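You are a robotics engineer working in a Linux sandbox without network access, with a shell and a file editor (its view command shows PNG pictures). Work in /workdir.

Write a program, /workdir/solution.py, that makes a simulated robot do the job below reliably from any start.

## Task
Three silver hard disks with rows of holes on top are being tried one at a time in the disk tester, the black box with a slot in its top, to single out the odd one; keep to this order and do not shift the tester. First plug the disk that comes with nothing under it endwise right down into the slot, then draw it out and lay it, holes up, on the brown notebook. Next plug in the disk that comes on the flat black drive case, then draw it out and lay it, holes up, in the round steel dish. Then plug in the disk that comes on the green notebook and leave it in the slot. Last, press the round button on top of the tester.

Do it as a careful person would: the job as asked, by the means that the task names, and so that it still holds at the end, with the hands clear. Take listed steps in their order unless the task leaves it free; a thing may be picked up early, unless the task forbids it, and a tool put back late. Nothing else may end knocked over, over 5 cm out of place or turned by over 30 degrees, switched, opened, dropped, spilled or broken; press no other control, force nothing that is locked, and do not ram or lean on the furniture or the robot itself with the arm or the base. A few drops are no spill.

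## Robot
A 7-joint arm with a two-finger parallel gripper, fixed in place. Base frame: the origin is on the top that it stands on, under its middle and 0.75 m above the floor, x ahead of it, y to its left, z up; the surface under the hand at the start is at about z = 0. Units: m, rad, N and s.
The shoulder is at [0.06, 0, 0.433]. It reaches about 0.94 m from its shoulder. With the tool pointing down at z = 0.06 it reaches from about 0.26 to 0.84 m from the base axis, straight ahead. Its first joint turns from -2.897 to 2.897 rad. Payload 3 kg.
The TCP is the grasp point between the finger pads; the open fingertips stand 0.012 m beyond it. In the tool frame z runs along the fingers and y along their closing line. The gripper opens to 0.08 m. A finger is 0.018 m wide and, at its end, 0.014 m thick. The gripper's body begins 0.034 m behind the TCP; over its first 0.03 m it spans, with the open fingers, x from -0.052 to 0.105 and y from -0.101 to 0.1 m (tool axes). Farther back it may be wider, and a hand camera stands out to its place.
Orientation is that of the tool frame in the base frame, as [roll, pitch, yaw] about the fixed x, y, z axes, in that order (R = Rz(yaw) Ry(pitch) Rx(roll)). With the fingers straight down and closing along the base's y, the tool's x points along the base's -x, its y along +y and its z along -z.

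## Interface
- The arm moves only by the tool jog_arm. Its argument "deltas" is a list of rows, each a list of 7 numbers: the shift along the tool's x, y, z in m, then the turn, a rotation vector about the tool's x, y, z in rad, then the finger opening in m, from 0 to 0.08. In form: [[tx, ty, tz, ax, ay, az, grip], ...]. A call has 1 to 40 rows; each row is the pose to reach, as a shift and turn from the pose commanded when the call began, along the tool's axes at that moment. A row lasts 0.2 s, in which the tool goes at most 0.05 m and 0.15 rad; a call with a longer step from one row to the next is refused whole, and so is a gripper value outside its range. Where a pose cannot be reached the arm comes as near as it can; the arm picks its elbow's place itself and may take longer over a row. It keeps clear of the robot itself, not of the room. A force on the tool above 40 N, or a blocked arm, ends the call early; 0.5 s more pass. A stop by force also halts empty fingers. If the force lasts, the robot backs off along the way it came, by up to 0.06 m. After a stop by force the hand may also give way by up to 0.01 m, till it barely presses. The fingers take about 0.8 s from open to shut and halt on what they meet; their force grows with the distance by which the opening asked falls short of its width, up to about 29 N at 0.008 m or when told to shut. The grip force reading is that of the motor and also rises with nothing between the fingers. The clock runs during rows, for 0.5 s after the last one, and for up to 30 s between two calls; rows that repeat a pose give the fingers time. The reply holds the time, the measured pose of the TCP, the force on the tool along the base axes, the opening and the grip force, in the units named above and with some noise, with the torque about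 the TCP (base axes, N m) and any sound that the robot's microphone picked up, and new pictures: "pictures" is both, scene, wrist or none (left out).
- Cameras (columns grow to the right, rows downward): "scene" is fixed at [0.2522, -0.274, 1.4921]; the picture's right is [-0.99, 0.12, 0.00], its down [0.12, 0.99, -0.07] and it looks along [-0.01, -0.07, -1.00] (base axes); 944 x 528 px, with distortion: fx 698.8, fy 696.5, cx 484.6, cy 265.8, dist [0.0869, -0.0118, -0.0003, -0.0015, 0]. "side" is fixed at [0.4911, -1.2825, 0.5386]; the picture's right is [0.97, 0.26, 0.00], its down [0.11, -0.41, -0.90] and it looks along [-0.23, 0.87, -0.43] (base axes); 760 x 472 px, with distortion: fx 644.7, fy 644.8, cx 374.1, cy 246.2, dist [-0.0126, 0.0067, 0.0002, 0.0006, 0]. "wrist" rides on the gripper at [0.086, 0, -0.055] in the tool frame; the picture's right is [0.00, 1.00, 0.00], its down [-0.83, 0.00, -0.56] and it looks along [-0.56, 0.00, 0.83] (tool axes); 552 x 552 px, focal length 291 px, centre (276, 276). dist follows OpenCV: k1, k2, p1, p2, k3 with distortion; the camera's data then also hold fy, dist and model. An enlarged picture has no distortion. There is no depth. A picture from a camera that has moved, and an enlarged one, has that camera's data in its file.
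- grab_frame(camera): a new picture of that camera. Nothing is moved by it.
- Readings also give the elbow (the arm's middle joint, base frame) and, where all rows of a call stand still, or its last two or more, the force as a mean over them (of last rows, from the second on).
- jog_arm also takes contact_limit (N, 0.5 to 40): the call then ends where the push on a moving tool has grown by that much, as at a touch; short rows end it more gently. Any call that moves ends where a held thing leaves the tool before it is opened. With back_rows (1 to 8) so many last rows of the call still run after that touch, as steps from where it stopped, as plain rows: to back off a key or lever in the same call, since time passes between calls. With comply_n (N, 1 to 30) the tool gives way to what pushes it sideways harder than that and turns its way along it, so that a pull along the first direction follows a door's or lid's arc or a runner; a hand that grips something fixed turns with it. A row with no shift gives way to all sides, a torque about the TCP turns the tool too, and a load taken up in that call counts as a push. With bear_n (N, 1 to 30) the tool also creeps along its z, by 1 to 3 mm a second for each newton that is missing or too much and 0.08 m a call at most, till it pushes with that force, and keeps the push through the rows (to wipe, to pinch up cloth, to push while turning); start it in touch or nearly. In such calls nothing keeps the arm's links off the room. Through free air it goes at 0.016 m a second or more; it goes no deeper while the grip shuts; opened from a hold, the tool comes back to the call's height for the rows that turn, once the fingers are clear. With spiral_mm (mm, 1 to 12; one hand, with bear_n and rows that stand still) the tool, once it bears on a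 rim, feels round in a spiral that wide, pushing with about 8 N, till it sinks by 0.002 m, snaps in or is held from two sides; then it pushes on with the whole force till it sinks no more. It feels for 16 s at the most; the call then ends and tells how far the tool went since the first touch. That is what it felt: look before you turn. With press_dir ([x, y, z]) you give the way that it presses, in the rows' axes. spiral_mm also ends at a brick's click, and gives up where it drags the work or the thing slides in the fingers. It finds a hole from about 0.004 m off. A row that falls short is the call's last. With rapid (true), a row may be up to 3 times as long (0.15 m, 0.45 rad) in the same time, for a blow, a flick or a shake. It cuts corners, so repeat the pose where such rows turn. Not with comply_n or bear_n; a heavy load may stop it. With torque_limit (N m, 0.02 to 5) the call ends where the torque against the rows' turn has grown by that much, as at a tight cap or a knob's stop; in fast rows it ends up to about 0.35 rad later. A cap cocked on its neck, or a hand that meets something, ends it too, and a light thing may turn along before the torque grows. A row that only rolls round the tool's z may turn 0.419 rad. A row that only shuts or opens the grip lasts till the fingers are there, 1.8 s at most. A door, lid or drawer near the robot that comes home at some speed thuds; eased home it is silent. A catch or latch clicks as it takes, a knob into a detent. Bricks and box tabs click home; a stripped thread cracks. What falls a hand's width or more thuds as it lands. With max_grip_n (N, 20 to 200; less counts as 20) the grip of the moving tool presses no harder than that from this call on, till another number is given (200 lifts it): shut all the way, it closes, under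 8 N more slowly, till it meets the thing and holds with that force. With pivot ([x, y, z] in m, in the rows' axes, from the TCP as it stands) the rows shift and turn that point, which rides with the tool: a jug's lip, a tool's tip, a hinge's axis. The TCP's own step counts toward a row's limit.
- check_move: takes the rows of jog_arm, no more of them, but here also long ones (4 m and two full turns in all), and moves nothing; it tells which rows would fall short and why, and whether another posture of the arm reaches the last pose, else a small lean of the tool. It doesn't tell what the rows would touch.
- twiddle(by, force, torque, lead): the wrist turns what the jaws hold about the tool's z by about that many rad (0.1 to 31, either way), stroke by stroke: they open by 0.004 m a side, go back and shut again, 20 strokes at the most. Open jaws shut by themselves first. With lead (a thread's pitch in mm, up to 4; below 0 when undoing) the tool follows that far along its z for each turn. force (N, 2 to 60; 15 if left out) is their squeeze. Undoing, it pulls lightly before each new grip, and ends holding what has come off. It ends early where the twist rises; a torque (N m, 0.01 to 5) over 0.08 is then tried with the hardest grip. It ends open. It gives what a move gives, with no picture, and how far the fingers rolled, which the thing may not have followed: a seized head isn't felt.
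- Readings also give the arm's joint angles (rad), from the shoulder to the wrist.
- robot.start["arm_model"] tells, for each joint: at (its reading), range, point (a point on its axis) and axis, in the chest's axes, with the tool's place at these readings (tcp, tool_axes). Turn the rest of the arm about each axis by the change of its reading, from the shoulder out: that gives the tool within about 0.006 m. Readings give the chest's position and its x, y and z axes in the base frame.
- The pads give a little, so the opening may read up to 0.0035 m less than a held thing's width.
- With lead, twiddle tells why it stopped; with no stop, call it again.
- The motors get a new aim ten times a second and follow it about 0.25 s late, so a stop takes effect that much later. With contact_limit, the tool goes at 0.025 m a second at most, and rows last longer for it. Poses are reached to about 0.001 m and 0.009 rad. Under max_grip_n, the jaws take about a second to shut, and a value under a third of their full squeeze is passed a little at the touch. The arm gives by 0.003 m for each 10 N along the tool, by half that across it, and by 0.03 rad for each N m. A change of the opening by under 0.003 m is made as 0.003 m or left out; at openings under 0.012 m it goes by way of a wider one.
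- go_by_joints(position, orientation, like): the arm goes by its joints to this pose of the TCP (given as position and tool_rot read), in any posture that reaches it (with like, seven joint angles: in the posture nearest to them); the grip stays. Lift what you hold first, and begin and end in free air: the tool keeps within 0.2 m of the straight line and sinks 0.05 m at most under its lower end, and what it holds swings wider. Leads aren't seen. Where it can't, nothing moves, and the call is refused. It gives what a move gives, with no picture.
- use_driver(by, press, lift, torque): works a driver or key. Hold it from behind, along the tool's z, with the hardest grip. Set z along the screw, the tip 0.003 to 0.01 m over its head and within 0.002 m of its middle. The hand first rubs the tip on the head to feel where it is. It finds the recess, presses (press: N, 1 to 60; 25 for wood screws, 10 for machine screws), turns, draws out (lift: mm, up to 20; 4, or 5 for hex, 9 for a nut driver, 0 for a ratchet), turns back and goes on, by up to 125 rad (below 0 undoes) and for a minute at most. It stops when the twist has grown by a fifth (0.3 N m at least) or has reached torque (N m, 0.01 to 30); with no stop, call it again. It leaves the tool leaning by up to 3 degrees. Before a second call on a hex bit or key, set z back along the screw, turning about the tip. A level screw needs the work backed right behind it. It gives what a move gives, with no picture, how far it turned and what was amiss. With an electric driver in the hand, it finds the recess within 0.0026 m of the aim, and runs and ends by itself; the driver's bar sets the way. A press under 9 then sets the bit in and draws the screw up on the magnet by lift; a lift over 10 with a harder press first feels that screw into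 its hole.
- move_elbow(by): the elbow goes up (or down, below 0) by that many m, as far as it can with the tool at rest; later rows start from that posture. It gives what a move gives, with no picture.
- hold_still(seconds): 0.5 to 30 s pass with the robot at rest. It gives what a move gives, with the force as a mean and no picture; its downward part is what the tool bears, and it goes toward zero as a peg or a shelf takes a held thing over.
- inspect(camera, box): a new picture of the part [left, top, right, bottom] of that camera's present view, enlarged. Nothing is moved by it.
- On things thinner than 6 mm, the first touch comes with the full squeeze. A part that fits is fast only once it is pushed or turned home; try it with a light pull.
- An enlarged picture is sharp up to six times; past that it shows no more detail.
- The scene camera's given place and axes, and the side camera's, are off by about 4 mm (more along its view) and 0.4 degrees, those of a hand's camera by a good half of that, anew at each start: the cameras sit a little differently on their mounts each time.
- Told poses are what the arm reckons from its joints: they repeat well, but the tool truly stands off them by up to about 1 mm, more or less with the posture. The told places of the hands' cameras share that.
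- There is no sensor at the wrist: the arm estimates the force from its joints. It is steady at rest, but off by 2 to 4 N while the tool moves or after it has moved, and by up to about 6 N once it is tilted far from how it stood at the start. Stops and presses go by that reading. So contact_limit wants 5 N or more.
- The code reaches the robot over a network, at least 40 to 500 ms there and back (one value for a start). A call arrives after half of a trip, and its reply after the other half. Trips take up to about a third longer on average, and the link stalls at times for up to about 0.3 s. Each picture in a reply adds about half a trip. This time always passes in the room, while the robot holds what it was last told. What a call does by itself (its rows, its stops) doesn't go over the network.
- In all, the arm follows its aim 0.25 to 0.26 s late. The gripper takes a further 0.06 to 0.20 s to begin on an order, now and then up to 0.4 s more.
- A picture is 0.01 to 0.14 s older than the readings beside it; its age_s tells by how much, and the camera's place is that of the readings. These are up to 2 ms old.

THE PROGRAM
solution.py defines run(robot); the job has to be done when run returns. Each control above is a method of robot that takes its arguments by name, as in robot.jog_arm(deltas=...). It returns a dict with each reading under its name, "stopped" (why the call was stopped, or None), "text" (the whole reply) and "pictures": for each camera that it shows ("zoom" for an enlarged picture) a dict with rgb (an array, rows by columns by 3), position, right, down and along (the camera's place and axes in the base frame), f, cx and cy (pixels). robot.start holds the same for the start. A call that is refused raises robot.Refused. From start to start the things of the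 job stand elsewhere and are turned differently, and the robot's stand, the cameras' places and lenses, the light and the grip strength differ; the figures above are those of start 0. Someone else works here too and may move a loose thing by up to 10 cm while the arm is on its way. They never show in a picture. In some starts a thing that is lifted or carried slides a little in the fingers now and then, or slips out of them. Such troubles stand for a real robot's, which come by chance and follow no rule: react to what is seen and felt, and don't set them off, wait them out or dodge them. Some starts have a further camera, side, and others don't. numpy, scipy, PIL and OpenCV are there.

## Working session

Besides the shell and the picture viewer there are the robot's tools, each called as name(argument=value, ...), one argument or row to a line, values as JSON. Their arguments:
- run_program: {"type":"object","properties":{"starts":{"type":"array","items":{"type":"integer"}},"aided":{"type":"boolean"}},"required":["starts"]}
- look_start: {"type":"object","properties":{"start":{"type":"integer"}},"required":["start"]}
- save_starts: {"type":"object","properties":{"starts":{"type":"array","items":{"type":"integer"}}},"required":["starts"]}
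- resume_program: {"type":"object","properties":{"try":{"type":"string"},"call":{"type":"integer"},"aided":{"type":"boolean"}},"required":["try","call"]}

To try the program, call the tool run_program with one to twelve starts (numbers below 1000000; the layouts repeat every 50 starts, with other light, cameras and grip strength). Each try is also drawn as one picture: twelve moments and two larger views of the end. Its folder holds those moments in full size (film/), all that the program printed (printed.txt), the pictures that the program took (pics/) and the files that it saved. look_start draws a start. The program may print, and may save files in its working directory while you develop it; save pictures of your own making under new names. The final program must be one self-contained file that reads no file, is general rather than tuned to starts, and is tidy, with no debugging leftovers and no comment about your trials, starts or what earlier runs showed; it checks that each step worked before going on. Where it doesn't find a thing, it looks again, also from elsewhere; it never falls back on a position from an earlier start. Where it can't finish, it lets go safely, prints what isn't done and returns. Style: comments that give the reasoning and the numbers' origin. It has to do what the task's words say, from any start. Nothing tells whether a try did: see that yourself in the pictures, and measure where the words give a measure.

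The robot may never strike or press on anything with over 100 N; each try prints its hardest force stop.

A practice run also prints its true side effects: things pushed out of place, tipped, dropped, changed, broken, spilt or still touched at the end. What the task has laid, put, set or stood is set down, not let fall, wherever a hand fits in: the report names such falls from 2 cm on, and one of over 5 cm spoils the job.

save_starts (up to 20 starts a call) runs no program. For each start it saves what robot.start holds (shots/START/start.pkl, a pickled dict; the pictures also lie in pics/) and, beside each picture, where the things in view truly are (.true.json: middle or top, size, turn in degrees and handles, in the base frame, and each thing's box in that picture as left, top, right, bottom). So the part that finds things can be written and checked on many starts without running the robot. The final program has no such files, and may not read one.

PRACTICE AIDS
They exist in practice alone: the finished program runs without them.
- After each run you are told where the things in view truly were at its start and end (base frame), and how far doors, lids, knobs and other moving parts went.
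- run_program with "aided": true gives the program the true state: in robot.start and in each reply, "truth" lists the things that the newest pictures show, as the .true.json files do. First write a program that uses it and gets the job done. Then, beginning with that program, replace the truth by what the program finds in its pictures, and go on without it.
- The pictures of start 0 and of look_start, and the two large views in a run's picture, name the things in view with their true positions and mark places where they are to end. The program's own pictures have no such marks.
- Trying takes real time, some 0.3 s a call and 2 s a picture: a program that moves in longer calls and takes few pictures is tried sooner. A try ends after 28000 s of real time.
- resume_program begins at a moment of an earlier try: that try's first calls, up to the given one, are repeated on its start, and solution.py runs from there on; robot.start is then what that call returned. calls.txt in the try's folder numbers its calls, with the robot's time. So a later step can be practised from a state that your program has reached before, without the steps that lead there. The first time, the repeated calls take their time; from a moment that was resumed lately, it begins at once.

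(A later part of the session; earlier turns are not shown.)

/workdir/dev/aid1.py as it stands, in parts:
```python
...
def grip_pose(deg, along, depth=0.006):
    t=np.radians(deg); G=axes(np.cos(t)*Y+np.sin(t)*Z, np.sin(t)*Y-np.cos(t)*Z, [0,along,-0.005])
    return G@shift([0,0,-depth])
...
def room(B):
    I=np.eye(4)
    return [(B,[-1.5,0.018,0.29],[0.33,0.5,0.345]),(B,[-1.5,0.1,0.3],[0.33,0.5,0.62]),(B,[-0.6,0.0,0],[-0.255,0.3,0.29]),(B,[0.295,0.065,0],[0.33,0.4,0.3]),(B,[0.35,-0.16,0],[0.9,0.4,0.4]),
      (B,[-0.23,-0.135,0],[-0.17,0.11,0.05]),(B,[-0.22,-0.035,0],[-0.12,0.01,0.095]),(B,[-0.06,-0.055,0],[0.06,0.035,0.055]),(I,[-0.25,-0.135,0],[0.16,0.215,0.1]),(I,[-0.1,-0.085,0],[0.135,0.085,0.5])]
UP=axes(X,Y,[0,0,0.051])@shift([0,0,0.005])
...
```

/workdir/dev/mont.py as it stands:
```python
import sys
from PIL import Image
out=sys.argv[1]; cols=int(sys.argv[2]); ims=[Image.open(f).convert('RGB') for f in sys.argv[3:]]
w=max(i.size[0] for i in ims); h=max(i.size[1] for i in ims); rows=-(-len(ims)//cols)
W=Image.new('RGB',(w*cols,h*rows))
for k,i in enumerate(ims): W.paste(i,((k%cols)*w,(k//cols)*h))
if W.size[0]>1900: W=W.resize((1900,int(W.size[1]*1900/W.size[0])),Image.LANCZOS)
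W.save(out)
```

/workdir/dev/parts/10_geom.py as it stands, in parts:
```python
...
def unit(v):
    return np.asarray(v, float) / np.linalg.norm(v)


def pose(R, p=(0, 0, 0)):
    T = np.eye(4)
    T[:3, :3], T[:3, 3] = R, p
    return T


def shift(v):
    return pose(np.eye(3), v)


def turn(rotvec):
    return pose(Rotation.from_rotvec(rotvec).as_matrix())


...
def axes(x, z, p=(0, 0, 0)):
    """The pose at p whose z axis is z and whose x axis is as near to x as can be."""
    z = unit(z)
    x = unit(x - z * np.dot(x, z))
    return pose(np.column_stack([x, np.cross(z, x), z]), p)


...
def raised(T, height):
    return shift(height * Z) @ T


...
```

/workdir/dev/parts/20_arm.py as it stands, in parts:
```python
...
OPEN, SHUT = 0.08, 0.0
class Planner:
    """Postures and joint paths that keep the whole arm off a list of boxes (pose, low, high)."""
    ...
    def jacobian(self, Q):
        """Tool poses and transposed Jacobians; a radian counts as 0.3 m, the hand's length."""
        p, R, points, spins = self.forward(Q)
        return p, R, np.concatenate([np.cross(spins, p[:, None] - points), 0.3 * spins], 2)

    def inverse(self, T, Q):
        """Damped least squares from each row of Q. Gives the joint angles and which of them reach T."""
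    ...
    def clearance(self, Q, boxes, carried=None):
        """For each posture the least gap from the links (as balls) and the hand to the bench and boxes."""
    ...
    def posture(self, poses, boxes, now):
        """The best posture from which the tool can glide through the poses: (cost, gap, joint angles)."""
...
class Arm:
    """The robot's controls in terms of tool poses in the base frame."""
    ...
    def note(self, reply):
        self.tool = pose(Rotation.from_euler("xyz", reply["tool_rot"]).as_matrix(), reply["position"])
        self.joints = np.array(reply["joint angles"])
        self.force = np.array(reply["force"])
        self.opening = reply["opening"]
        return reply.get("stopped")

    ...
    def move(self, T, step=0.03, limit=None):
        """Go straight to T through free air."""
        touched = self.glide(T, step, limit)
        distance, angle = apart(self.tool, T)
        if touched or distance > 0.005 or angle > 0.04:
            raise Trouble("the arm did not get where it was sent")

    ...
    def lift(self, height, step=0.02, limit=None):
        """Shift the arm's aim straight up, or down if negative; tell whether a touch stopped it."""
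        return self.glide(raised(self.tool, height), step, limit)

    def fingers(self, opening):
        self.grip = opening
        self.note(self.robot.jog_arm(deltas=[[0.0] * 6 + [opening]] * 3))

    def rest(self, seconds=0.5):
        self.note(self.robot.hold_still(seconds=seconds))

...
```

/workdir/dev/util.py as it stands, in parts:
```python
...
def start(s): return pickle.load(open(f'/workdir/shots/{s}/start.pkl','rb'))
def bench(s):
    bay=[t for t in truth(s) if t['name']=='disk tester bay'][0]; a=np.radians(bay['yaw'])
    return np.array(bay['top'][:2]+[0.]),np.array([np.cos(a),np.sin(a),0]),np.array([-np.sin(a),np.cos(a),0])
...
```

```bash
cd /workdir; grep -v -e snap -e 'mean force' runs/012_start6/printed.txt | cut -c1-170 | head -75; tail -22 runs/012_start6/printed.txt | head -8 | cut -c1-300
```

```text
plan 2.29 0.015 [-0.17  0.4   0.02  2.72  1.39  0.69  0.04]
    dq [ 0.   -0.   -0.01 -0.   -0.    0.    0.  ]
picked p [0.3502 0.0217 0.0156] F [-1.4 -2.  -0.9] o 0.0714 q [-0.19  0.7   0.04  2.55  1.54  0.66 -0.17]
plan 1.11 0.028 [ 0.38  0.37  0.14  2.64 -1.    0.99 -3.25]
    dq [-0.02 -0.    0.02  0.   -0.    0.    0.  ]
   >> 24.1 stopped in row 6: the force on the tool changed by as much as was asked; the commanded pose now lies on the row's line, as far along as the tool got
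stand p [0.3502 0.0608 0.0794] F [-1.2  0.4 -1.2] o 0.0714 q [ 0.38  0.55  0.13  2.56 -1.09  0.95 -3.14]
rest p [0.3502 0.0607 0.0794] F [-1.   0.4 -1.4] o 0.0714 q [ 0.38  0.55  0.13  2.56 -1.09  0.95 -3.14]
open p [0.3502 0.0607 0.0793] F [-1.1 -0.2 -1.8] o 0.08 q [ 0.38  0.55  0.13  2.56 -1.09  0.95 -3.14]
plan 2.7 0.088 [-0.05  0.1   0.03  2.87  1.26  0.55  0.34]
    dq [ 0.11 -0.   -0.11 -0.    0.01  0.01  0.  ]
regripped p [0.3501 0.0473 0.0804] F [-1.6 -2.1 -1. ] o 0.0715 q [-0.03  0.43  0.09  2.71  1.61  0.48  0.01]
plan 2.92 0.016 [ 0.01  0.98  0.77  1.99 -1.04  0.17 -3.27]
    dq [ 0.02 -0.01 -0.02  0.01  0.02 -0.02 -0.  ]
over p [0.4494 0.527  0.1414] F [-1.9 -0.7 -1.1] o 0.0715 q [ 0.08  1.01  0.74  1.93 -1.02  0.17 -3.26]
   >> 61.4 stopped in row 13: the force on the tool changed by as much as was asked; the commanded pose now lies on the row's line, as far along as the tool got
True
in p [0.4508 0.5273 0.1041] F [-0.9 -2.3 -0.3] o 0.0715 q [ 0.14  1.08  0.66  1.87 -1.06  0.11 -3.24]
push p [0.4506 0.5274 0.1037] F [-1.  -2.8  3.4] o 0.0715 q [ 0.14  1.08  0.66  1.87 -1.07  0.11 -3.24]
push p [0.4513 0.5278 0.1035] F [-1.5 -4.1  9.9] o 0.0715 q [ 0.14  1.08  0.66  1.87 -1.07  0.11 -3.24]
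push p [0.4516 0.5276 0.1023] F [-2.6 -5.1 13.7] o 0.0715 q [ 0.14  1.08  0.66  1.86 -1.07  0.12 -3.25]
push p [0.4518 0.5281 0.0999] F [-1.6 -3.6 15.9] o 0.0715 q [ 0.14  1.09  0.67  1.86 -1.06  0.12 -3.25]
ease p [0.4518 0.5278 0.0999] F [-1.6 -1.8 12.1] o 0.0715 q [ 0.14  1.09  0.66  1.86 -1.07  0.11 -3.25]
ease p [0.4518 0.528  0.1   ] F [-0.8 -2.2  6.1] o 0.0715 q [ 0.14  1.09  0.66  1.86 -1.06  0.11 -3.25]
ease p [0.4514 0.5276 0.1   ] F [ 0.5 -0.1  2.2] o 0.0715 q [ 0.14  1.09  0.66  1.86 -1.07  0.11 -3.24]
open p [0.4515 0.5277 0.1   ] F [-1.3 -0.5 -0.6] o 0.08 q [ 0.14  1.09  0.66  1.86 -1.07  0.11 -3.24]
pull p [0.4489 0.5264 0.1002] F [-1.1 -0.3 -6. ] o 0.0715 q [ 0.14  1.08  0.66  1.87 -1.07  0.12 -3.23]
pull p [0.4487 0.5268 0.1033] F [-1.1 -1.7 -6.4] o 0.0715 q [ 0.14  1.07  0.66  1.87 -1.07  0.12 -3.23]
pull p [0.4491 0.527  0.1079] F [-1.7 -3.3 -2.9] o 0.0715 q [ 0.13  1.06  0.67  1.88 -1.06  0.13 -3.24]
pull p [0.4492 0.5269 0.1111] F [-1.  -2.2 -2. ] o 0.0715 q [ 0.13  1.06  0.68  1.88 -1.06  0.13 -3.24]
pull p [0.4489 0.5267 0.1141] F [-0.9 -1.4 -1.8] o 0.0715 q [ 0.12  1.05  0.68  1.89 -1.06  0.13 -3.24]
pull p [0.4486 0.5268 0.117 ] F [-0.2 -2.  -3.3] o 0.0715 q [ 0.12  1.05  0.69  1.9  -1.06  0.14 -3.24]
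plan 2.25 0.088 [0.05 0.21 0.01 2.82 1.44 0.52 0.22]
    dq [-0.02  0.    0.01 -0.   -0.01  0.    0.01]
   >> 96.7 stopped in row 7: the force on the tool changed by as much as was asked; the commanded pose now lies on the row's line, as far along as the tool got
stand p [0.3505 0.0473 0.0793] F [-0.9 -1.9 -0.3] o 0.0715 q [ 0.03  0.43  0.04  2.71  1.64  0.5  -0.  ]
rest p [0.3505 0.0473 0.0793] F [-0.8 -1.9 -0.5] o 0.0715 q [ 0.02  0.43  0.04  2.71  1.64  0.5  -0.01]
open p [0.3505 0.0473 0.0793] F [-1.  -1.4 -0.8] o 0.08 q [ 0.02  0.43  0.04  2.71  1.64  0.5  -0.01]
plan 1.19 0.028 [ 0.47  0.34  0.14  2.61 -0.88  1.03 -3.3 ]
    dq [-0.05  0.    0.05 -0.   -0.01  0.01  0.01]
regripped p [0.3503 0.0612 0.0791] F [-1.   0.3 -0.6] o 0.0714 q [ 0.44  0.55  0.07  2.56 -1.07  0.92 -3.16]
plan 4.52 0.003 [-0.65  0.82  0.87  2.66  2.54  0.18 -0.95]
    dq [ 0.04 -0.04 -0.01  0.02 -0.06  0.03  0.1 ]
   >> 130.6 stopped in row 8: the force on the tool changed by as much as was asked; the commanded pose now lies on the row's line, as far along as the tool got
lay p [0.266  0.2041 0.0235] F [-1.3 -1.4 -0.1] o 0.0714 q [-0.42  0.96  0.62  2.55  2.45  0.32 -0.93]
plan 0.44 0.031 [-0.13  0.5   0.01  2.36  1.15  0.77  0.4 ]
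    dq [ 0.   -0.   -0.   -0.   -0.    0.    0.01]
picked p [0.5004 0.0219 0.0318] F [-1.9 -1.1 -2.3] o 0.0713 q [-0.16  0.74  0.04  2.23  1.25  0.71  0.26]
plan 1.98 0.044 [ 1.67  1.22 -1.09  2.32  0.49  0.78  1.75]
    dq [-0.01 -0.01  0.    0.   -0.02 -0.01  0.01]
   >> 154.0 stopped in row 5: the force on the tool changed by as much as was asked; the commanded pose now lies on the row's line, as far along as the tool got
stand p [0.4998 0.061  0.0954] F [-1.5 -0.3 -0.2] o 0.0713 q [ 1.59  1.27 -0.98  2.26  0.51  0.74  1.81]
rest p [0.4999 0.061  0.0954] F [-1.4 -0.3 -0.4] o 0.0713 q [ 1.59  1.27 -0.98  2.26  0.51  0.74  1.81]
open p [0.4998 0.061  0.0954] F [-1.1 -0.3 -0.2] o 0.08 q [ 1.59  1.27 -0.98  2.26  0.51  0.74  1.81]
plan 0.53 0.107 [-0.02  0.29 -0.02  2.48  0.98  0.65  0.65]
    dq [-0. -0.  0. -0. -0.  0. -0.]
regripped p [0.5005 0.0473 0.0962] F [-1.9 -1.1 -0.9] o 0.0715 q [-0.03  0.52  0.06  2.38  1.16  0.55  0.48]
plan 2.5 0.013 [0.43 0.73 0.52 2.05 0.61 0.06 1.74]
    dq [ 0.02 -0.01 -0.02 -0.    0.03  0.01 -0.02]
over p [0.4506 0.5272 0.1411] F [-1.9 -1.8 -2.1] o 0.0715 q [0.51 0.77 0.46 1.98 0.62 0.07 1.75]
   >> 180.2 stopped in row 13: the force on the tool changed by as much as was asked; the commanded pose now lies on the row's line, as far along as the tool got
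True
in p [0.4514 0.5277 0.1045] F [-1.9 -1.   2.5] o 0.0715 q [0.5  0.87 0.48 1.93 0.62 0.02 1.7 ]
push p [0.4515 0.5279 0.1041] F [-2.6 -1.4  7.1] o 0.0715 q [0.5  0.88 0.48 1.93 0.62 0.02 1.7 ]
push p [0.4519 0.5282 0.1038] F [-3.7 -1.8 12.2] o 0.0715 q [0.49 0.88 0.49 1.93 0.62 0.02 1.7 ]
push p [0.4518 0.5283 0.1025] F [-4.5 -3.  15.3] o 0.0715 q [0.49 0.88 0.49 1.93 0.62 0.02 1.7 ]
push p [0.4519 0.5284 0.1002] F [-3.8 -1.5 15.8] o 0.0715 q [0.5  0.89 0.48 1.92 0.62 0.01 1.7 ]
ease p [0.4519 0.5283 0.1002] F [-1.3 -0.8 12.2] o 0.0715 q [0.49 0.89 0.49 1.92 0.62 0.01 1.7 ]
ease p [0.4519 0.5281 0.1002] F [0.4 0.3 5.9] o 0.0715 q [0.49 0.89 0.49 1.92 0.62 0.01 1.7 ]
ease p [0.4518 0.528  0.1002] F [ 0.  -0.5  0.6] o 0.0715 q [0.5  0.89 0.48 1.92 0.62 0.01 1.7 ]
open p [0.4512 0.5277 0.0992] F [-0.3 -1.1  0. ] o 0.08 q [0.5  0.89 0.48 1.93 0.62 0.01 1.7 ]
pull p [0.4496 0.5269 0.101 ] F [-0.8 -0.3 -6.1] o 0.0715 q [0.51 0.88 0.47 1.93 0.62 0.02 1.7 ]
pull p [0.4502 0.5275 0.107 ] F [-1.5 -2.1 -2.5] o 0.0715 q [0.51 0.86 0.47 1.94 0.62 0.03 1.71]
pull p [0.4502 0.527  0.1092] F [-2.2 -0.9 -2.7] o 0.0715 q [0.51 0.86 0.47 1.94 0.63 0.03 1.71]
pull p [0.4501 0.5271 0.1118] F [-2.  -1.  -3.1] o 0.0715 q [0.51 0.85 0.47 1.95 0.63 0.04 1.71]
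    dq [ 0.01  0.   -0.01  0.    0.01  0.   -0.01]
  snap 39 over [('spare disk', [0.265, 0.227, 0.013], 90.0, 0), ('spare disk', [0.5, 0.046, 0.021], 90.0, 0), ('spare disk', [0.67, 0.045, 0.012], 90.0, 0)]
   >> 244.8 mean force: [-1.6, -1.83, -0.32]
picked p [0.5003 0.046  0.0322] F [-1.5 -1.8 -0.3] o 0.0713 q [0.08 0.7  0.04 2.29 1.24 0.34 0.46]
  snap 40 held [('spare disk', [0.265, 0.227, 0.013], 90.0, 0), ('spare disk', [0.5, 0.045, 0.101], 90.0, 0), ('spare disk', [0.67, 0.045, 0.012], 90.0, 0)]
plan 0.29 0.04 [0.5  0.96 0.02 1.51 0.51 0.74 1.17]
    dq [-0.   -0.    0.01  0.   -0.01 -0.01  0.01]
  snap 41 prelay [('spare disk', [0.265, 0.227, 0.013], 90.0, 0), ('spare disk', [0.64, 0.374, 0.077], 119.0, 0), ('spare disk', [0.67, 0.045, 0.012], 90.0, 0), ('disk tester', [0.45, 0.52, 0.028], 0.0, 0)]
```

View /workdir/runs/012_start6/film.png

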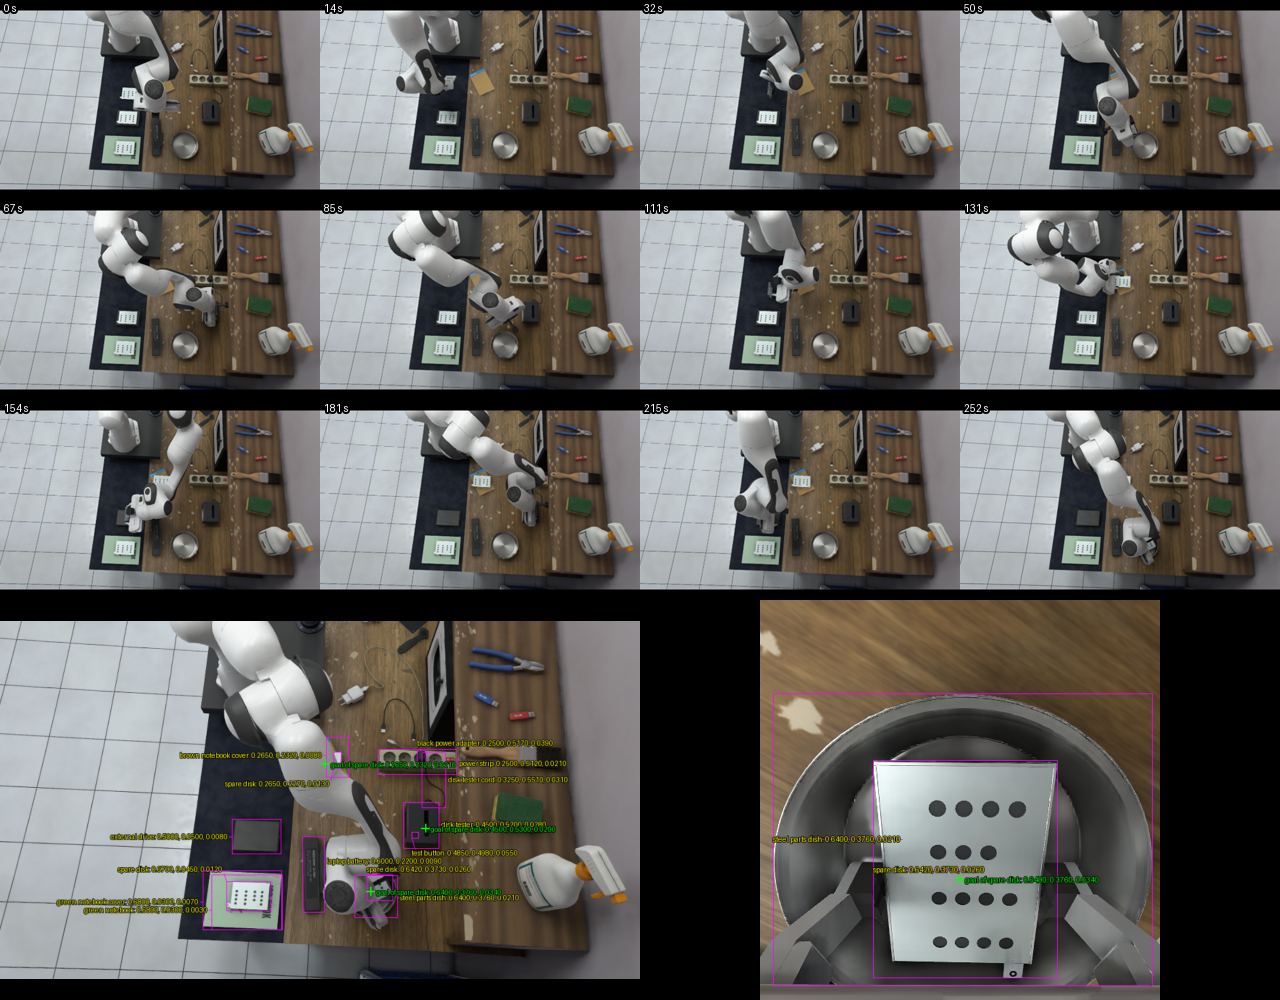

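```bash
cd /workdir; tail -5 runs/012_start6/calls.txt; cat > dev/aid2.py <<'EOF'
import pickle
np.set_printoptions(precision=4, suppress=True, linewidth=170)
def run(robot):
    a=Arm(robot); a.grip=SHUT
    def say(tag):
        rep=robot.hold_still(seconds=0.5); a.note(rep); R=a.tool[:3,:3]
        print(tag,a.tool[:3,3],'F',a.force,'M',rep['ft_torque'],'tool F',R.T@a.force,'M',R.T@rep['ft_torque'])
    say('start'); sd=robot.grab_frame(camera='side')['pictures']['side']
    a.lift(-0.04); say('low')
    for i in range(10):
        a.lift(-0.002); say('down')
        if a.force[2]>15: break
    d=a.tool[:3,3]-sd['position']; c=np.array([sd['right'],sd['down'],sd['along']])@d; u,v=sd['cx']+sd['f']*c[0]/c[2],sd['cy']+sd['f']*c[1]/c[2]
    rep=robot.inspect(camera='side',box=[int(u-75),int(v-65),int(u+75),int(v+45)]); cv2.imwrite('z.png',rep['pictures']['zoom']['rgb'][...,::-1])
    print([t for t in rep['truth'] if 'dis' in t['name']])
EOF
cat dev/parts/10_geom.py dev/parts/20_arm.py dev/aid2.py > solution.py
```

```text
203 246.4 s grab_frame
204 248.3 s go_by_joints
205 250.0 s go_by_joints
206 250.1 s grab_frame
207 251.5 s jog_arm
```

resume_program(
  try="012_start6",
  call=205,
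  aided=true,
)

```text
start 6: the program ran to its end; ended at 274 s after 25 calls; force stops 0; side effects: spare disk is still touched; picture: runs/013_start6/film.png
truly, at the start (base frame, m): spare disk middle [0.35, 0.045, 0.005], turned 90.0 degrees; disk tester bay top [0.45, 0.53, 0.02], turned 0.0 degrees; brown notebook middle [0.265, 0.232, 0.004], turned -62.0 degrees; spare disk middle [0.5, 0.045, 0.021], turned 90.0 degrees; steel parts dish middle [0.64, 0.375, 0.021], turned 171.0 degrees; spare disk middle [0.67, 0.045, 0.012], turned 90.0 degrees; test button middle [0.485, 0.498, 0.055], slid to -0.0 (shut 0.0, open 0.002); laptop battery middle [0.6, 0.22, 0.009], turned 5.0 degrees; external drive middle [0.5, 0.05, 0.008], turned 0.0 degrees; brown notebook cover middle [0.265, 0.232, 0.008], turned to -0.0 degrees (shut 0.0, open 180.0); green notebook cover middle [0.68, 0.03, 0.007], turned to -0.0 degrees (shut 0.0, open 180.0); green notebook middle [0.68, 0.03, 0.003], turned 0.0 degrees; disk tester middle [0.45, 0.52, 0.028], turned 0.0 degrees
truly, at the end (base frame, m): spare disk middle [0.265, 0.227, 0.013], turned 90.0 degrees; disk tester bay top [0.45, 0.53, 0.02], turned 0.0 degrees; spare disk middle [0.642, 0.374, 0.026], turned 119.0 degrees; steel parts dish middle [0.641, 0.376, 0.021], turned 171.0 degrees; spare disk middle [0.67, 0.045, 0.012], turned 90.0 degrees; test button middle [0.485, 0.498, 0.055], slid to -0.0 (shut 0.0, open 0.002); laptop battery middle [0.6, 0.22, 0.009], turned 5.0 degrees; disk tester middle [0.45, 0.52, 0.028], turned 0.0 degrees; green notebook cover middle [0.68, 0.03, 0.007], turned to -0.0 degrees (shut 0.0, open 180.0); green notebook middle [0.68, 0.03, 0.003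], turned 0.0 degrees; external drive middle [0.5, 0.05, 0.008], turned 0.0 degrees; disk tester cord middle [0.325, 0.551, 0.031]; brown notebook cover middle [0.265, 0.232, 0.008], turned to -0.0 degrees (shut 0.0, open 180.0); power strip middle [0.25, 0.512, 0.021], turned 0.0 degrees; black power adapter middle [0.25, 0.517, 0.039], turned 0.0 degrees; sponge middle [0.49, 0.67, 0.339]
truly, parts that move: test button slides from 0 (shut) to 2 (open) mm: -0 at the start, -0 to -0 on the way, -0 at the end; brown notebook cover turns from 0 (shut) to 180 (open) degrees: -0 at the start, -0 to -0 on the way, -0 at the end; green notebook cover turns from 0 (shut) to 180 (open) degrees: -0 at the start, -0 to -0 on the way, -0 at the end; power strip switch turns from -12 (shut) to 12 (open) degrees: -12 at the start, -12 to -12 on the way, -12 at the end
14, -0.24, -0.23] tool F [-1.7965 -1.718   2.1144] M [-0.3393  0.0014  0.1225]
low [0.6403 0.3744 0.049 ] F [-1.5 -0.9 -2. ] M [-0.02, -0.2, -0.09] tool F [-0.7064 -1.752   1.8686] M [-0.1842 -0.1171  0.0293]
down [0.6403 0.3745 0.0466] F [-2.1 -2.1 -2.3] M [0.05, -0.23, -0.14] tool F [-1.505  -2.8706  1.8986] M [-0.2584 -0.0715  0.0558]
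down [0.6403 0.3744 0.0444] F [-1.4 -0.7 -2.1] M [-0.06, -0.14, 0.01] tool F [-0.624  -1.5658  2.0047] M [-0.0826 -0.1218 -0.0405]
down [0.6408 0.374  0.0428] F [-0.2 -2.2 -1.5] M [-0.07, -0.08, 0.04] tool F [-2.2094 -1.272   0.794 ] M [-0.0188 -0.1005 -0.0495]
down [0.6411 0.3732 0.0412] F [-0.8 -3.  -1. ] M [0.02, -0.12, -0.01] tool F [-2.41   -2.1901  0.1884] M [-0.1106 -0.0425 -0.0294]
down [0.6412 0.3734 0.0404] F [-0.8 -3.7 -0.4] M [0.1, -0.22, -0.04] tool F [-2.7777 -2.534  -0.5943] M [-0.2398 -0.0227 -0.0448]
down [0.6412 0.3736 0.0392] F [-1.  -4.8  0.9] M [0.22, -0.15, 0.01] tool F [-3.1318 -3.2497 -2.1169] M [-0.2216  0.1164 -0.0914]
down [0.6414 0.3733 0.0381] F [-4.9 -5.6  6. ] M [0.07, -0.19, 0.11] tool F [-0.2255 -7.0039 -6.5011] M [-0.1503 -0.0331 -0.1715]
down [0.6416 0.3735 0.0379] F [-5.5 -6.   7.9] M [0.0, -0.26, 0.05] tool F [ 0.3605 -7.7026 -8.3187] M [-0.1952 -0.1286 -0.1244]
down [0.6419 0.3737 0.0377] F [-7.9 -7.5 12.8] M [0.03, -0.19, 0.01] tool F [  1.9427 -10.4793 -12.9965] M [-0.1655 -0.0683 -0.0709]
down [0.6422 0.3739 0.0374] F [-7.7 -7.9 16. ] M [0.05, -0.21, -0.04] tool F [  2.5819 -10.4434 -16.1855] M [-0.2083 -0.0611 -0.033 ]
[{'name': 'spare disk', 'centre': [0.265, 0.227, 0.013], 'size': [0.112, 0.072, 0.01], 'yaw': 90.0, 'tilt': 0, 'foot_top_z': [0.008, 0.018]}, {'name': 'disk tester bay', 'top': [0.45, 0.53, 0.02], 'size': [0.075, 0.012], 'yaw': 0.0}, {'name': 'spare disk', 'centre': [0.642, 0.374, 0.026], 'size': [0.112, 0.072, 0.01], 'yaw': 119.0, 'tilt': 1, 'foot_top_z': [0.02, 0.033]}, {'name': 'steel parts dish', 'centre': [0.641, 0.376, 0.021], 'size': [0.15, 0.146, 0.042], 'yaw': 171.0, 'tilt': 0, 'foot_top_z': [0.0, 0.042]}, {'name': 'spare disk', 'centre': [0.67, 0.045, 0.012], 'size': [0.112, 0.072, 0.01], 'yaw': 90.0, 'tilt':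 0, 'foot_top_z': [0.007, 0.017]}, {'name': 'disk tester', 'centre': [0.45, 0.52, 0.028], 'size': [0.12, 0.09, 0.055], 'yaw': 0.0, 'tilt': 0, 'foot_top_z': [0.0, 0.055]}, {'name': 'disk tester cord', 'centre': [0.325, 0.551, 0.031], 'corners': [[0.379, 0.593, 0.002], [0.248, 0.516, 0.079], [0.248, 0.516, 0.079], [0.389, 0.535, 0.015]], 'top_z': 0.096}]
```

```bash
cd /workdir; cat > /tmp/v.py <<'EOF'
import pickle,cv2,sys,numpy as np
for i,f in enumerate(sys.argv[1:]):
    d=pickle.load(open(f,'rb')); cv2.imwrite(f'/tmp/v{i}.png',d['pic']['rgb'][...,::-1])
EOF
python3 /tmp/v.py runs/012_start6/41_prelay.pkl; python3 dev/mont.py /tmp/m.png 2 runs/013_start6/z.png /tmp/v0.png runs/003_start6/w_dish.png runs/003_start6/s_dish.png
```

```text
(no output)
```

View /tmp/m.png

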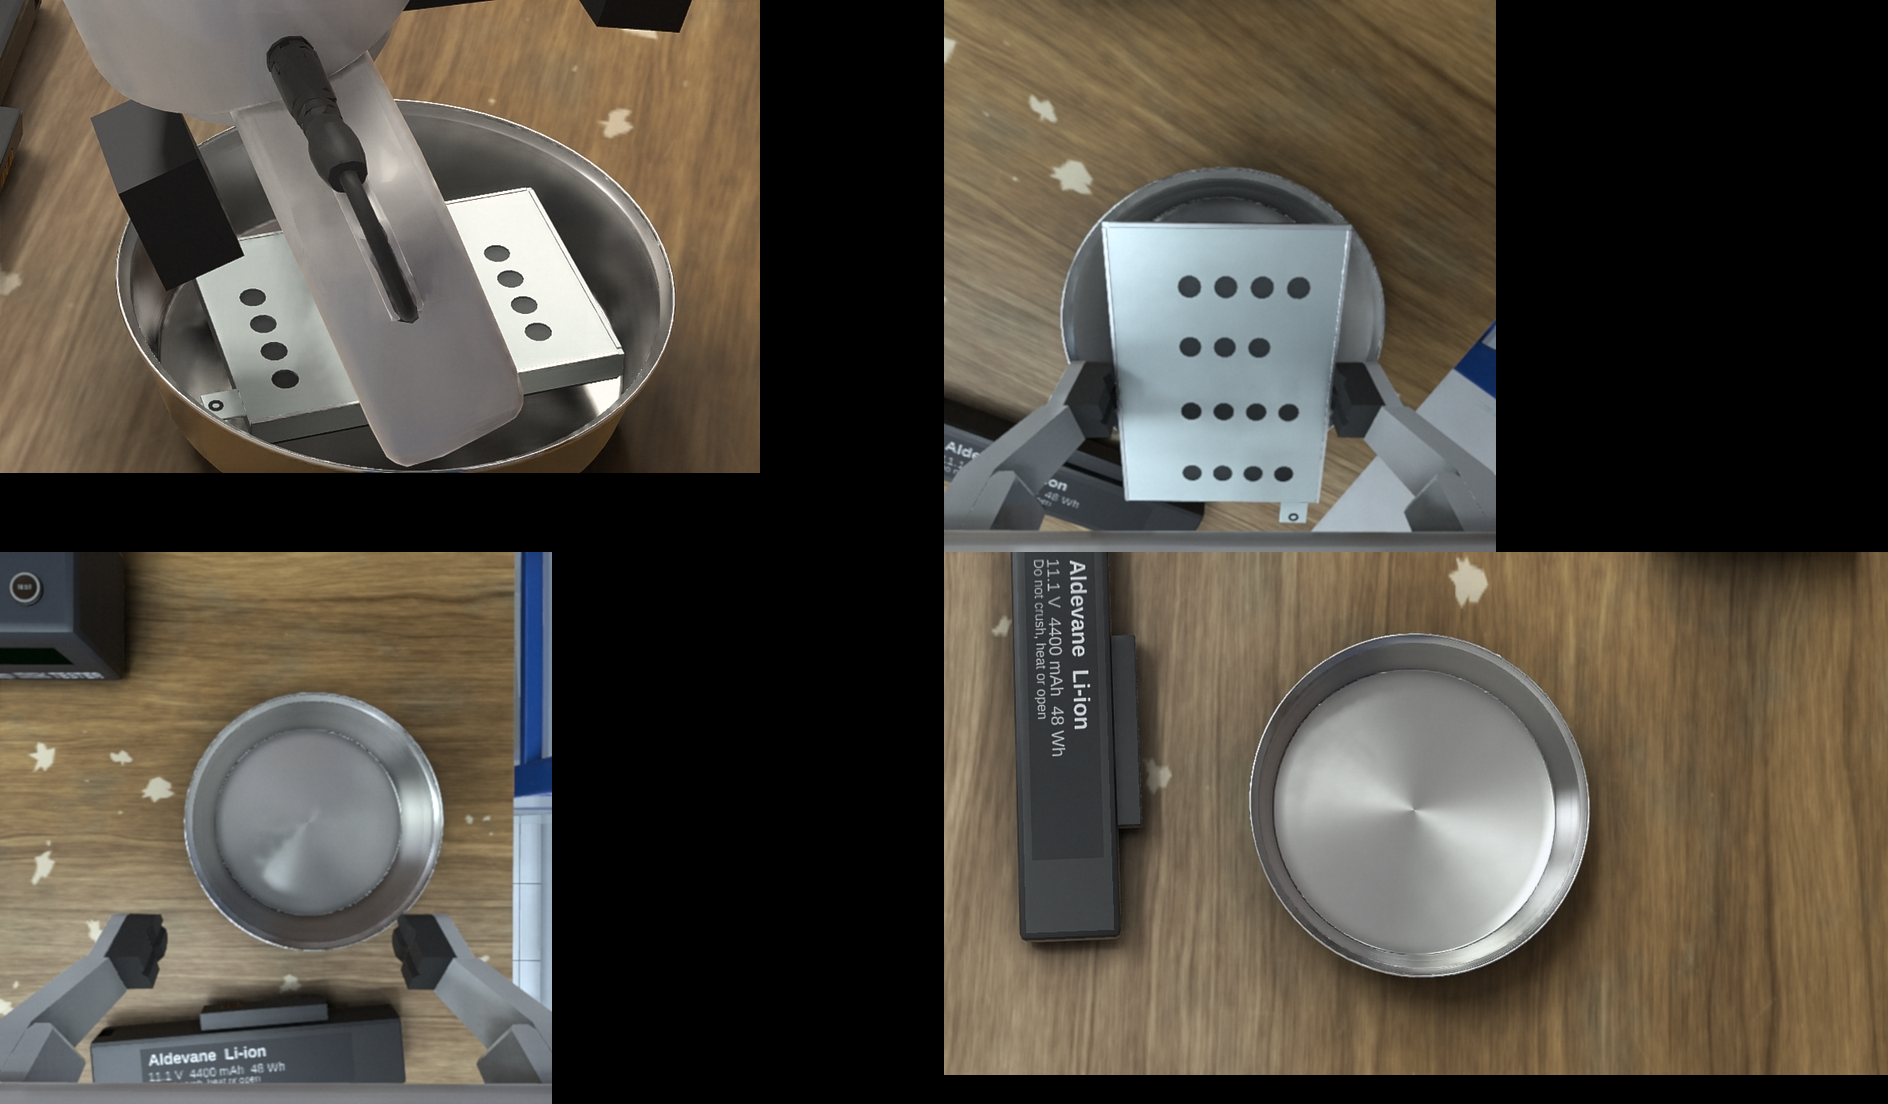

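```bash
cd /workdir; cat > dev/aid2.py <<'EOF'
import pickle
np.set_printoptions(precision=4, suppress=True, linewidth=170)
def run(robot):
    a=Arm(robot); a.grip=SHUT
    def tr(tag):
        rep=robot.grab_frame(camera='wrist'); print(tag,a.tool[:3,3],a.force,[(t['name'][:6],t['centre'],t['yaw'],t['tilt'],t['foot_top_z']) for t in rep['truth'] if t['name'] in ('spare disk','steel parts dish') and t['centre'][1]>0.3])
    T0=a.tool.copy(); y=unit(T0[:3,0]*[1,1,0]); x=np.cross(y,Z)
    for dx,dy in [(0,0),(0,-0.002),(0,-0.004),(0,0.002),(-0.002,-0.002),(0.002,-0.002),(0,-0.006)]:
        a.move(shift(dx*x+dy*y-0.035*Z)@T0); a.lift(-0.03,0.002,7); tr(f'{dx} {dy}'); a.lift(0.02)
    a.move(shift(-0.002*y-0.035*Z)@T0); a.lift(-0.03,0.002,7); a.fingers(OPEN); a.rest(1); tr('released'); a.lift(0.06); tr('up')
EOF
cat dev/parts/10_geom.py dev/parts/20_arm.py dev/aid2.py > solution.py
```

```text
(no output)
```

resume_program(
  try="012_start6",
  call=205,
  aided=true,
)

```text
start 6: the program ran to its end; ended at 292 s after 35 calls; force stops 0; side effects: none; picture: runs/014_start6/film.png
truly, at the start (base frame, m): spare disk middle [0.35, 0.045, 0.005], turned 90.0 degrees; disk tester bay top [0.45, 0.53, 0.02], turned 0.0 degrees; brown notebook middle [0.265, 0.232, 0.004], turned -62.0 degrees; spare disk middle [0.5, 0.045, 0.021], turned 90.0 degrees; steel parts dish middle [0.64, 0.375, 0.021], turned 171.0 degrees; spare disk middle [0.67, 0.045, 0.012], turned 90.0 degrees; test button middle [0.485, 0.498, 0.055], slid to -0.0 (shut 0.0, open 0.002); laptop battery middle [0.6, 0.22, 0.009], turned 5.0 degrees; external drive middle [0.5, 0.05, 0.008], turned 0.0 degrees; brown notebook cover middle [0.265, 0.232, 0.008],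 turned to -0.0 degrees (shut 0.0, open 180.0); green notebook cover middle [0.68, 0.03, 0.007], turned to -0.0 degrees (shut 0.0, open 180.0); green notebook middle [0.68, 0.03, 0.003], turned 0.0 degrees; disk tester middle [0.45, 0.52, 0.028], turned 0.0 degrees
truly, at the end (base frame, m): spare disk middle [0.265, 0.227, 0.013], turned 90.0 degrees; disk tester bay top [0.45, 0.53, 0.02], turned 0.0 degrees; brown notebook middle [0.265, 0.232, 0.004], turned -62.0 degrees; spare disk middle [0.642, 0.373, 0.026], turned 119.0 degrees; steel parts dish middle [0.641, 0.376, 0.021], turned 172.0 degrees; spare disk middle [0.67, 0.045, 0.012], turned 90.0 degrees; test button middle [0.485, 0.498, 0.055], slid to -0.0 (shut 0.0, open 0.002); laptop battery middle [0.6, 0.22, 0.009], turned 5.0 degrees; disk tester middle [0.45, 0.52, 0.028], turned 0.0 degrees; green notebook cover middle [0.68, 0.03, 0.007], turned to -0.0 degrees (shut 0.0, open 180.0); green notebook middle [0.68, 0.03, 0.003], turned 0.0 degrees; external drive middle [0.5, 0.05, 0.008], turned 0.0 degrees; disk tester cord middle [0.325, 0.551, 0.031]; sponge middle [0.49, 0.67, 0.339]; brown notebook cover middle [0.265, 0.232, 0.008], turned to -0.0 degrees (shut 0.0, open 180.0); black power adapter middle [0.25, 0.517, 0.039], turned 0.0 degrees
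truly, parts that move: test button slides from 0 (shut) to 2 (open) mm: -0 at the start, -0 to -0 on the way, -0 at the end; brown notebook cover turns from 0 (shut) to 180 (open) degrees: -0 at the start, -0 to -0 on the way, -0 at the end; green notebook cover turns from 0 (shut) to 180 (open) degrees: -0 at the start, -0 to -0 on the way, -0 at the end
0 0 [0.6414 0.3731 0.0395] [ 0.  -3.7 -0.7] [('spare ', [0.641, 0.373, 0.028], 119.0, 0, [0.023, 0.034]), ('steel ', [0.64, 0.375, 0.021], 171.0, 0, [0.0, 0.042])]
0 -0.002 [0.642  0.3732 0.0407] [-1.4 -1.1 -0.9] [('spare ', [0.642, 0.373, 0.029], 119.0, 0, [0.024, 0.035]), ('steel ', [0.639, 0.376, 0.021], 171.0, 0, [0.0, 0.042])]
0 -0.004 [0.6426 0.3713 0.0401] [-4.5 -2.2 -0.5] [('spare ', [0.643, 0.371, 0.029], 119.0, 0, [0.024, 0.034]), ('steel ', [0.639, 0.374, 0.021], 174.0, 0, [0.0, 0.042])]
0 0.002 [0.6404 0.3752 0.0416] [-2.4 -4.7  0.1] [('spare ', [0.64, 0.375, 0.03], 119.0, 1, [0.025, 0.036]), ('steel ', [0.638, 0.376, 0.023], 171.0, 3, [-0.002, 0.049])]
-0.002 -0.002 [0.6403 0.3722 0.0374] [-2.4 -0.6 -0.4] [('spare ', [0.64, 0.372, 0.026], 120.0, 1, [0.021, 0.032]), ('steel ', [0.639, 0.376, 0.021], 173.0, 0, [0.0, 0.042])]
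0.002 -0.002 [0.644  0.3742 0.0434] [-3.6 -2.3 -1.2] [('spare ', [0.644, 0.374, 0.032], 120.0, 1, [0.027, 0.038]), ('steel ', [0.639, 0.376, 0.021], 173.0, 0, [0.0, 0.042])]
0 -0.006 [0.6433 0.3707 0.0381] [-3.1  0.6 -0.3] [('spare ', [0.643, 0.37, 0.027], 119.0, 1, [0.021, 0.033]), ('steel ', [0.641, 0.375, 0.022], 172.0, 2, [-0.002, 0.047])]
released [0.6414 0.373  0.038 ] [-0.8 -1.6 -1.4] [('spare ', [0.642, 0.373, 0.026], 119.0, 0, [0.021, 0.031]), ('steel ', [0.641, 0.376, 0.021], 172.0, 0, [0.0, 0.042])]
up [0.6416 0.373  0.0976] [-0.3 -0.5 -1.1] [('spare ', [0.642, 0.373, 0.026], 119.0, 0, [0.021, 0.031]), ('steel ', [0.641, 0.376, 0.021], 172.0, 0, [0.0, 0.042])]
```

```bash
cd /workdir; cat > dev/aid2.py <<'EOF'
import pickle
np.set_printoptions(precision=4, suppress=True, linewidth=170)
def run(robot):
    a=Arm(robot); a.grip=SHUT
    def tr(tag):
        rep=robot.grab_frame(camera='wrist'); L=[t for t in rep['truth'] if t['name'] in ('spare disk','steel parts dish') and t['centre'][1]>0.3]
        print(tag,a.tool[:3,3],a.force,[(t['centre'],t['yaw'],t['tilt']) for t in L]); return {t['name']:t for t in L}
    T0=a.tool.copy(); y=unit(T0[:3,0]*[1,1,0]); x=np.cross(y,Z)
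    for w in range(-24,25,8):
        c=np.array(tr('')['steel parts dish']['centre'])*[1,1,0]; c0=np.array([0.64,0.375,0])
        a.move(shift(c)@turn(np.radians(w)*Z)@shift(-c0-0.035*Z-0.001*y)@T0); a.lift(-0.03,0.002,7)
        for i in range(5):
            a.lift(-0.003,0.003)
            if a.force[2]>8: break
        tr(f'yaw {w}'); a.lift(0.035)
    a.lift(0.05); a.move(shift([-0.2,-0.02,0])@a.tool); a.lift(-0.12,0.005,6); a.fingers(OPEN); a.lift(0.1); a.fingers(SHUT)
    c=np.array([0.64,0.375,0]); D=axes(y,-Z)
    a.move(shift(c+0.1*Z)@D); c=np.array(tr('')['steel parts dish']['centre'])*[1,1,0]
    for r in (0,0.02,0.04,-0.04):
        a.move(shift(c+r*y+0.05*Z)@D); a.lift(-0.04,0.002,6); print('probe',r,a.tool[2,3]-0.012); a.lift(0.02)
EOF
cat dev/parts/10_geom.py dev/parts/20_arm.py dev/aid2.py > solution.py
```

```text
(no output)
```

resume_program(
  try="012_start6",
  call=205,
  aided=true,
)

```text
start 6: the program ran to its end; ended at 341 s after 69 calls; force stops 0; side effects: none; picture: runs/015_start6/film.png
truly, at the start (base frame, m): spare disk middle [0.35, 0.045, 0.005], turned 90.0 degrees; disk tester bay top [0.45, 0.53, 0.02], turned 0.0 degrees; brown notebook middle [0.265, 0.232, 0.004], turned -62.0 degrees; spare disk middle [0.5, 0.045, 0.021], turned 90.0 degrees; steel parts dish middle [0.64, 0.375, 0.021], turned 171.0 degrees; spare disk middle [0.67, 0.045, 0.012], turned 90.0 degrees; test button middle [0.485, 0.498, 0.055], slid to -0.0 (shut 0.0, open 0.002); laptop battery middle [0.6, 0.22, 0.009], turned 5.0 degrees; external drive middle [0.5, 0.05, 0.008], turned 0.0 degrees; brown notebook cover middle [0.265, 0.232, 0.008], turned to -0.0 degrees (shut 0.0, open 180.0); green notebook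 cover middle [0.68, 0.03, 0.007], turned to -0.0 degrees (shut 0.0, open 180.0); green notebook middle [0.68, 0.03, 0.003], turned 0.0 degrees; disk tester middle [0.45, 0.52, 0.028], turned 0.0 degrees
truly, at the end (base frame, m): spare disk middle [0.265, 0.227, 0.013], turned 90.0 degrees; disk tester bay top [0.45, 0.53, 0.02], turned 0.0 degrees; brown notebook middle [0.265, 0.232, 0.004], turned -62.0 degrees; spare disk middle [0.442, 0.357, 0.005], turned 144.0 degrees; steel parts dish middle [0.64, 0.378, 0.021], turned 170.0 degrees; spare disk middle [0.67, 0.045, 0.012], turned 90.0 degrees; test button middle [0.485, 0.498, 0.055], slid to -0.0 (shut 0.0, open 0.002); laptop battery middle [0.6, 0.22, 0.009], turned 5.0 degrees; disk tester middle [0.45, 0.52, 0.028], turned 0.0 degrees; green notebook cover middle [0.68, 0.03, 0.007], turned to -0.0 degrees (shut 0.0, open 180.0); green notebook middle [0.68, 0.03, 0.003], turned 0.0 degrees; external drive middle [0.5, 0.05, 0.008], turned 0.0 degrees; disk tester cord middle [0.325, 0.551, 0.031]; brown notebook cover middle [0.265, 0.232, 0.008], turned to -0.0 degrees (shut 0.0, open 180.0); black power adapter middle [0.25, 0.517, 0.039], turned 0.0 degrees; power strip middle [0.25, 0.512, 0.021], turned 0.0 degrees
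truly, parts that move: test button slides from 0 (shut) to 2 (open) mm: -0 at the start, -0 to -0 on the way, -0 at the end; brown notebook cover turns from 0 (shut) to 180 (open) degrees: -0 at the start, -0 to -0 on the way, -0 at the end; green notebook cover turns from 0 (shut) to 180 (open) degrees: -0 at the start, -0 to -0 on the way, -0 at the end; power strip switch turns from -12 (shut) to 12 (open) degrees: -12 at the start, -12 to -12 on the way, -12 at the end
 [0.6405 0.3745 0.0884] [-0.9 -1.9 -2.8] [([0.64, 0.374, 0.077], 119.0, 0), ([0.64, 0.375, 0.021], 171.0, 0)]
yaw -24 [0.6411 0.3725 0.0385] [-5.9 -7.6 10.1] [([0.641, 0.372, 0.027], 96.0, 1), ([0.64, 0.375, 0.021], 170.0, 0)]
 [0.64   0.3733 0.0679] [-1.1 -1.1 -1.2] [([0.64, 0.373, 0.057], 96.0, 0), ([0.64, 0.376, 0.021], 171.0, 0)]
yaw -16 [0.6416 0.3738 0.039 ] [-4.2 -3.   8.1] [([0.642, 0.374, 0.028], 103.0, 1), ([0.64, 0.376, 0.021], 171.0, 0)]
 [0.6409 0.374  0.0678] [-0.3 -0.9 -2.3] [([0.641, 0.374, 0.057], 103.0, 0), ([0.64, 0.376, 0.021], 171.0, 0)]
yaw -8 [0.6421 0.3734 0.0389] [-7.2 -6.3  8.3] [([0.642, 0.374, 0.028], 111.0, 1), ([0.64, 0.376, 0.021], 170.0, 0)]
 [0.6415 0.3747 0.0693] [-1.1 -1.6 -3.3] [([0.642, 0.375, 0.058], 112.0, 1), ([0.64, 0.376, 0.021], 170.0, 0)]
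yaw 0 [0.642  0.3739 0.0382] [-6.2 -5.4  9.3] [([0.642, 0.374, 0.027], 120.0, 0), ([0.64, 0.377, 0.021], 170.0, 0)]
 [0.6411 0.3745 0.0675] [-2.  -1.5 -2.2] [([0.641, 0.374, 0.056], 120.0, 0), ([0.64, 0.377, 0.021], 170.0, 0)]
yaw 8 [0.6425 0.376  0.0392] [-7.4 -3.9 11.8] [([0.643, 0.376, 0.028], 127.0, 1), ([0.64, 0.377, 0.021], 170.0, 0)]
 [0.6417 0.3757 0.0677] [-1.8 -0.9 -2.8] [([0.641, 0.375, 0.056], 127.0, 0), ([0.64, 0.377, 0.021], 170.0, 0)]
yaw 16 [0.6426 0.3757 0.0387] [-6.  -7.3  9.6] [([0.643, 0.376, 0.027], 135.0, 1), ([0.64, 0.378, 0.022], 170.0, 1)]
 [0.6417 0.3765 0.0678] [-0.7 -1.5 -3. ] [([0.642, 0.376, 0.057], 135.0, 1), ([0.64, 0.377, 0.021], 170.0, 0)]
yaw 24 [0.6428 0.3754 0.0372] [-5.8 -6.7 10.4] [([0.643, 0.375, 0.026], 143.0, 0), ([0.64, 0.378, 0.021], 170.0, 0)]
 [0.64   0.3748 0.1005] [-1.7 -1.  -1. ] [([0.442, 0.357, 0.005], 144.0, 0), ([0.64, 0.378, 0.021], 170.0, 0)]
probe 0 0.0144
probe 0.02 0.0144
probe 0.04 0.0144
probe -0.04 0.014599999999999998
```

```bash
cd /workdir; cat > dev/t_plan3.py <<'EOF'
import sys; sys.path.insert(0,'/workdir/dev'); import util
for f in ('parts/10_geom.py','parts/20_arm.py','aid1.py'): exec(open('/workdir/dev/'+f).read())
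for s in (0,6,9):
    st=util.start(s); k=Planner(st); o,ex,ey=util.bench(s); B=pose(np.column_stack([ex,ey,Z]),o); obs=room(B); q0=np.array(st['joint angles'])
    slot=B@shift([0,0,0.02])@UP
    for th in (115,120,125,130,135):
        G=grip_pose(th,-0.024); Ts=[shift(-0.02*B[:3,1])@raised(slot@G,0.045),raised(slot@G,0.042),slot@G]
        c,g,q=k.posture(Ts,obs,q0)
        qn=np.array([q[0]+q[2]*0.8,0.6,0,2,1.5,0.4,1.0]); Q,ok=k.inverse(Ts[1],qn)
        ag=np.linalg.svd(k.jacobian(Q)[2],compute_uv=False)[0,-1]
        print(s,th,round(c,2),round(g,3),q.round(2),'| natural',Q[0].round(2),ok,'gap',k.clearance(Q,obs[:2]).round(3),'ag',ag.round(3))
EOF
python3 dev/t_plan3.py
```

```text
0 115 1.6 0.026 [-1.73  0.96  0.84  2.09 -1.12  0.27 -3.27] | natural [-0.69  0.63  0.02  2.04  1.12  0.29  1.41] [ True] gap [-0.026] ag 0.071
0 120 2.33 0.021 [-1.85  1.1   0.93  2.07 -1.34  0.29 -3.19] | natural [-0.79  0.63  0.12  2.03  1.3   0.27  1.19] [ True] gap [-0.017] ag 0.065
0 125 2.43 0.018 [-1.54  0.82  0.79  2.21  0.45 -0.07  1.65] | natural [-0.79  0.63  0.09  2.02  1.53  0.33  0.97] [ True] gap [-0.005] ag 0.069
0 130 2.49 0.018 [-1.67  0.93  0.9   2.23  0.4  -0.14  1.59] | natural [-0.86  0.64  0.14  2.02  1.68  0.38  0.8 ] [ True] gap [0.011] ag 0.073
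0 135 1.8 0.018 [-0.78  0.6   0.    2.08  1.83  0.54  0.65] | natural [-0.85  0.64  0.1   2.02  1.81  0.48  0.66] [ True] gap [0.018] ag 0.085
6 115 1.79 0.026 [ 0.01  0.98  0.8   1.96 -1.05  0.29 -3.25] | natural [ 1.02  0.71 -0.06  1.9   1.06  0.31  1.57] [ True] gap [-0.017] ag 0.078
6 120 2.37 0.021 [-0.07  1.07  0.86  1.96 -1.23  0.25 -3.17] | natural [0.92 0.71 0.05 1.9  1.23 0.28 1.36] [ True] gap [-0.011] ag 0.069
6 125 2.07 0.018 [ 0.26  0.83  0.69  2.06  0.64 -0.04  1.6 ] | natural [0.92 0.71 0.04 1.89 1.48 0.32 1.12] [ True] gap [-0.002] ag 0.069
6 130 2.81 0.006 [ 0.94  0.67 -0.04  1.94  1.72  0.43  0.89] | natural [0.9  0.71 0.04 1.89 1.67 0.37 0.93] [ True] gap [0.012] ag 0.073
6 135 1.66 0.018 [0.88 0.67 0.01 1.95 1.84 0.48 0.74] | natural [0.83 0.71 0.09 1.89 1.81 0.42 0.76] [ True] gap [0.018] ag 0.079
9 115 2.72 0.026 [-0.94  0.83  0.76  2.25 -1.21  0.14 -3.15] | natural [0.04 0.55 0.12 2.19 1.29 0.21 1.24] [ True] gap [-0.031] ag 0.056
9 120 2.95 0.021 [-0.54  0.79  0.42  1.86 -2.61 -0.31 -1.55] | natural [0.01 0.55 0.13 2.17 1.53 0.25 0.99] [ True] gap [-0.02] ag 0.058
9 125 2.53 0.018 [-0.88  0.82  0.91  2.39  0.49 -0.19  1.58] | natural [-0.03  0.55  0.15  2.16  1.72  0.31  0.78] [ True] gap [-0.007] ag 0.065
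9 130 2.71 0.018 [-0.9   0.95  0.97  1.98  2.38 -0.17 -0.39] | natural [-0.07  0.55  0.15  2.17  1.85  0.39  0.62] [ True] gap [0.01] ag 0.074
9 135 1.69 0.018 [0.01 0.51 0.01 2.24 1.95 0.56 0.52] | natural [-0.07  0.55  0.12  2.19  1.95  0.49  0.51] [ True] gap [0.018] ag 0.087
```

```bash
cd /workdir; python3 dev/mont.py /tmp/m.png 3 runs/003_start6/w_testerz.png runs/007_start6/s1z.png runs/007_start6/e1z.png runs/008_start6/r0.png runs/003_start6/hand1.png runs/005_start6/h1z.png; python3 -c "
import cv2; a=cv2.imread('/tmp/m.png'); cv2.imwrite('/tmp/m.png',cv2.resize(a,None,fx=0.75,fy=0.75,interpolation=cv2.INTER_AREA))"
```

```text
(no output)
```

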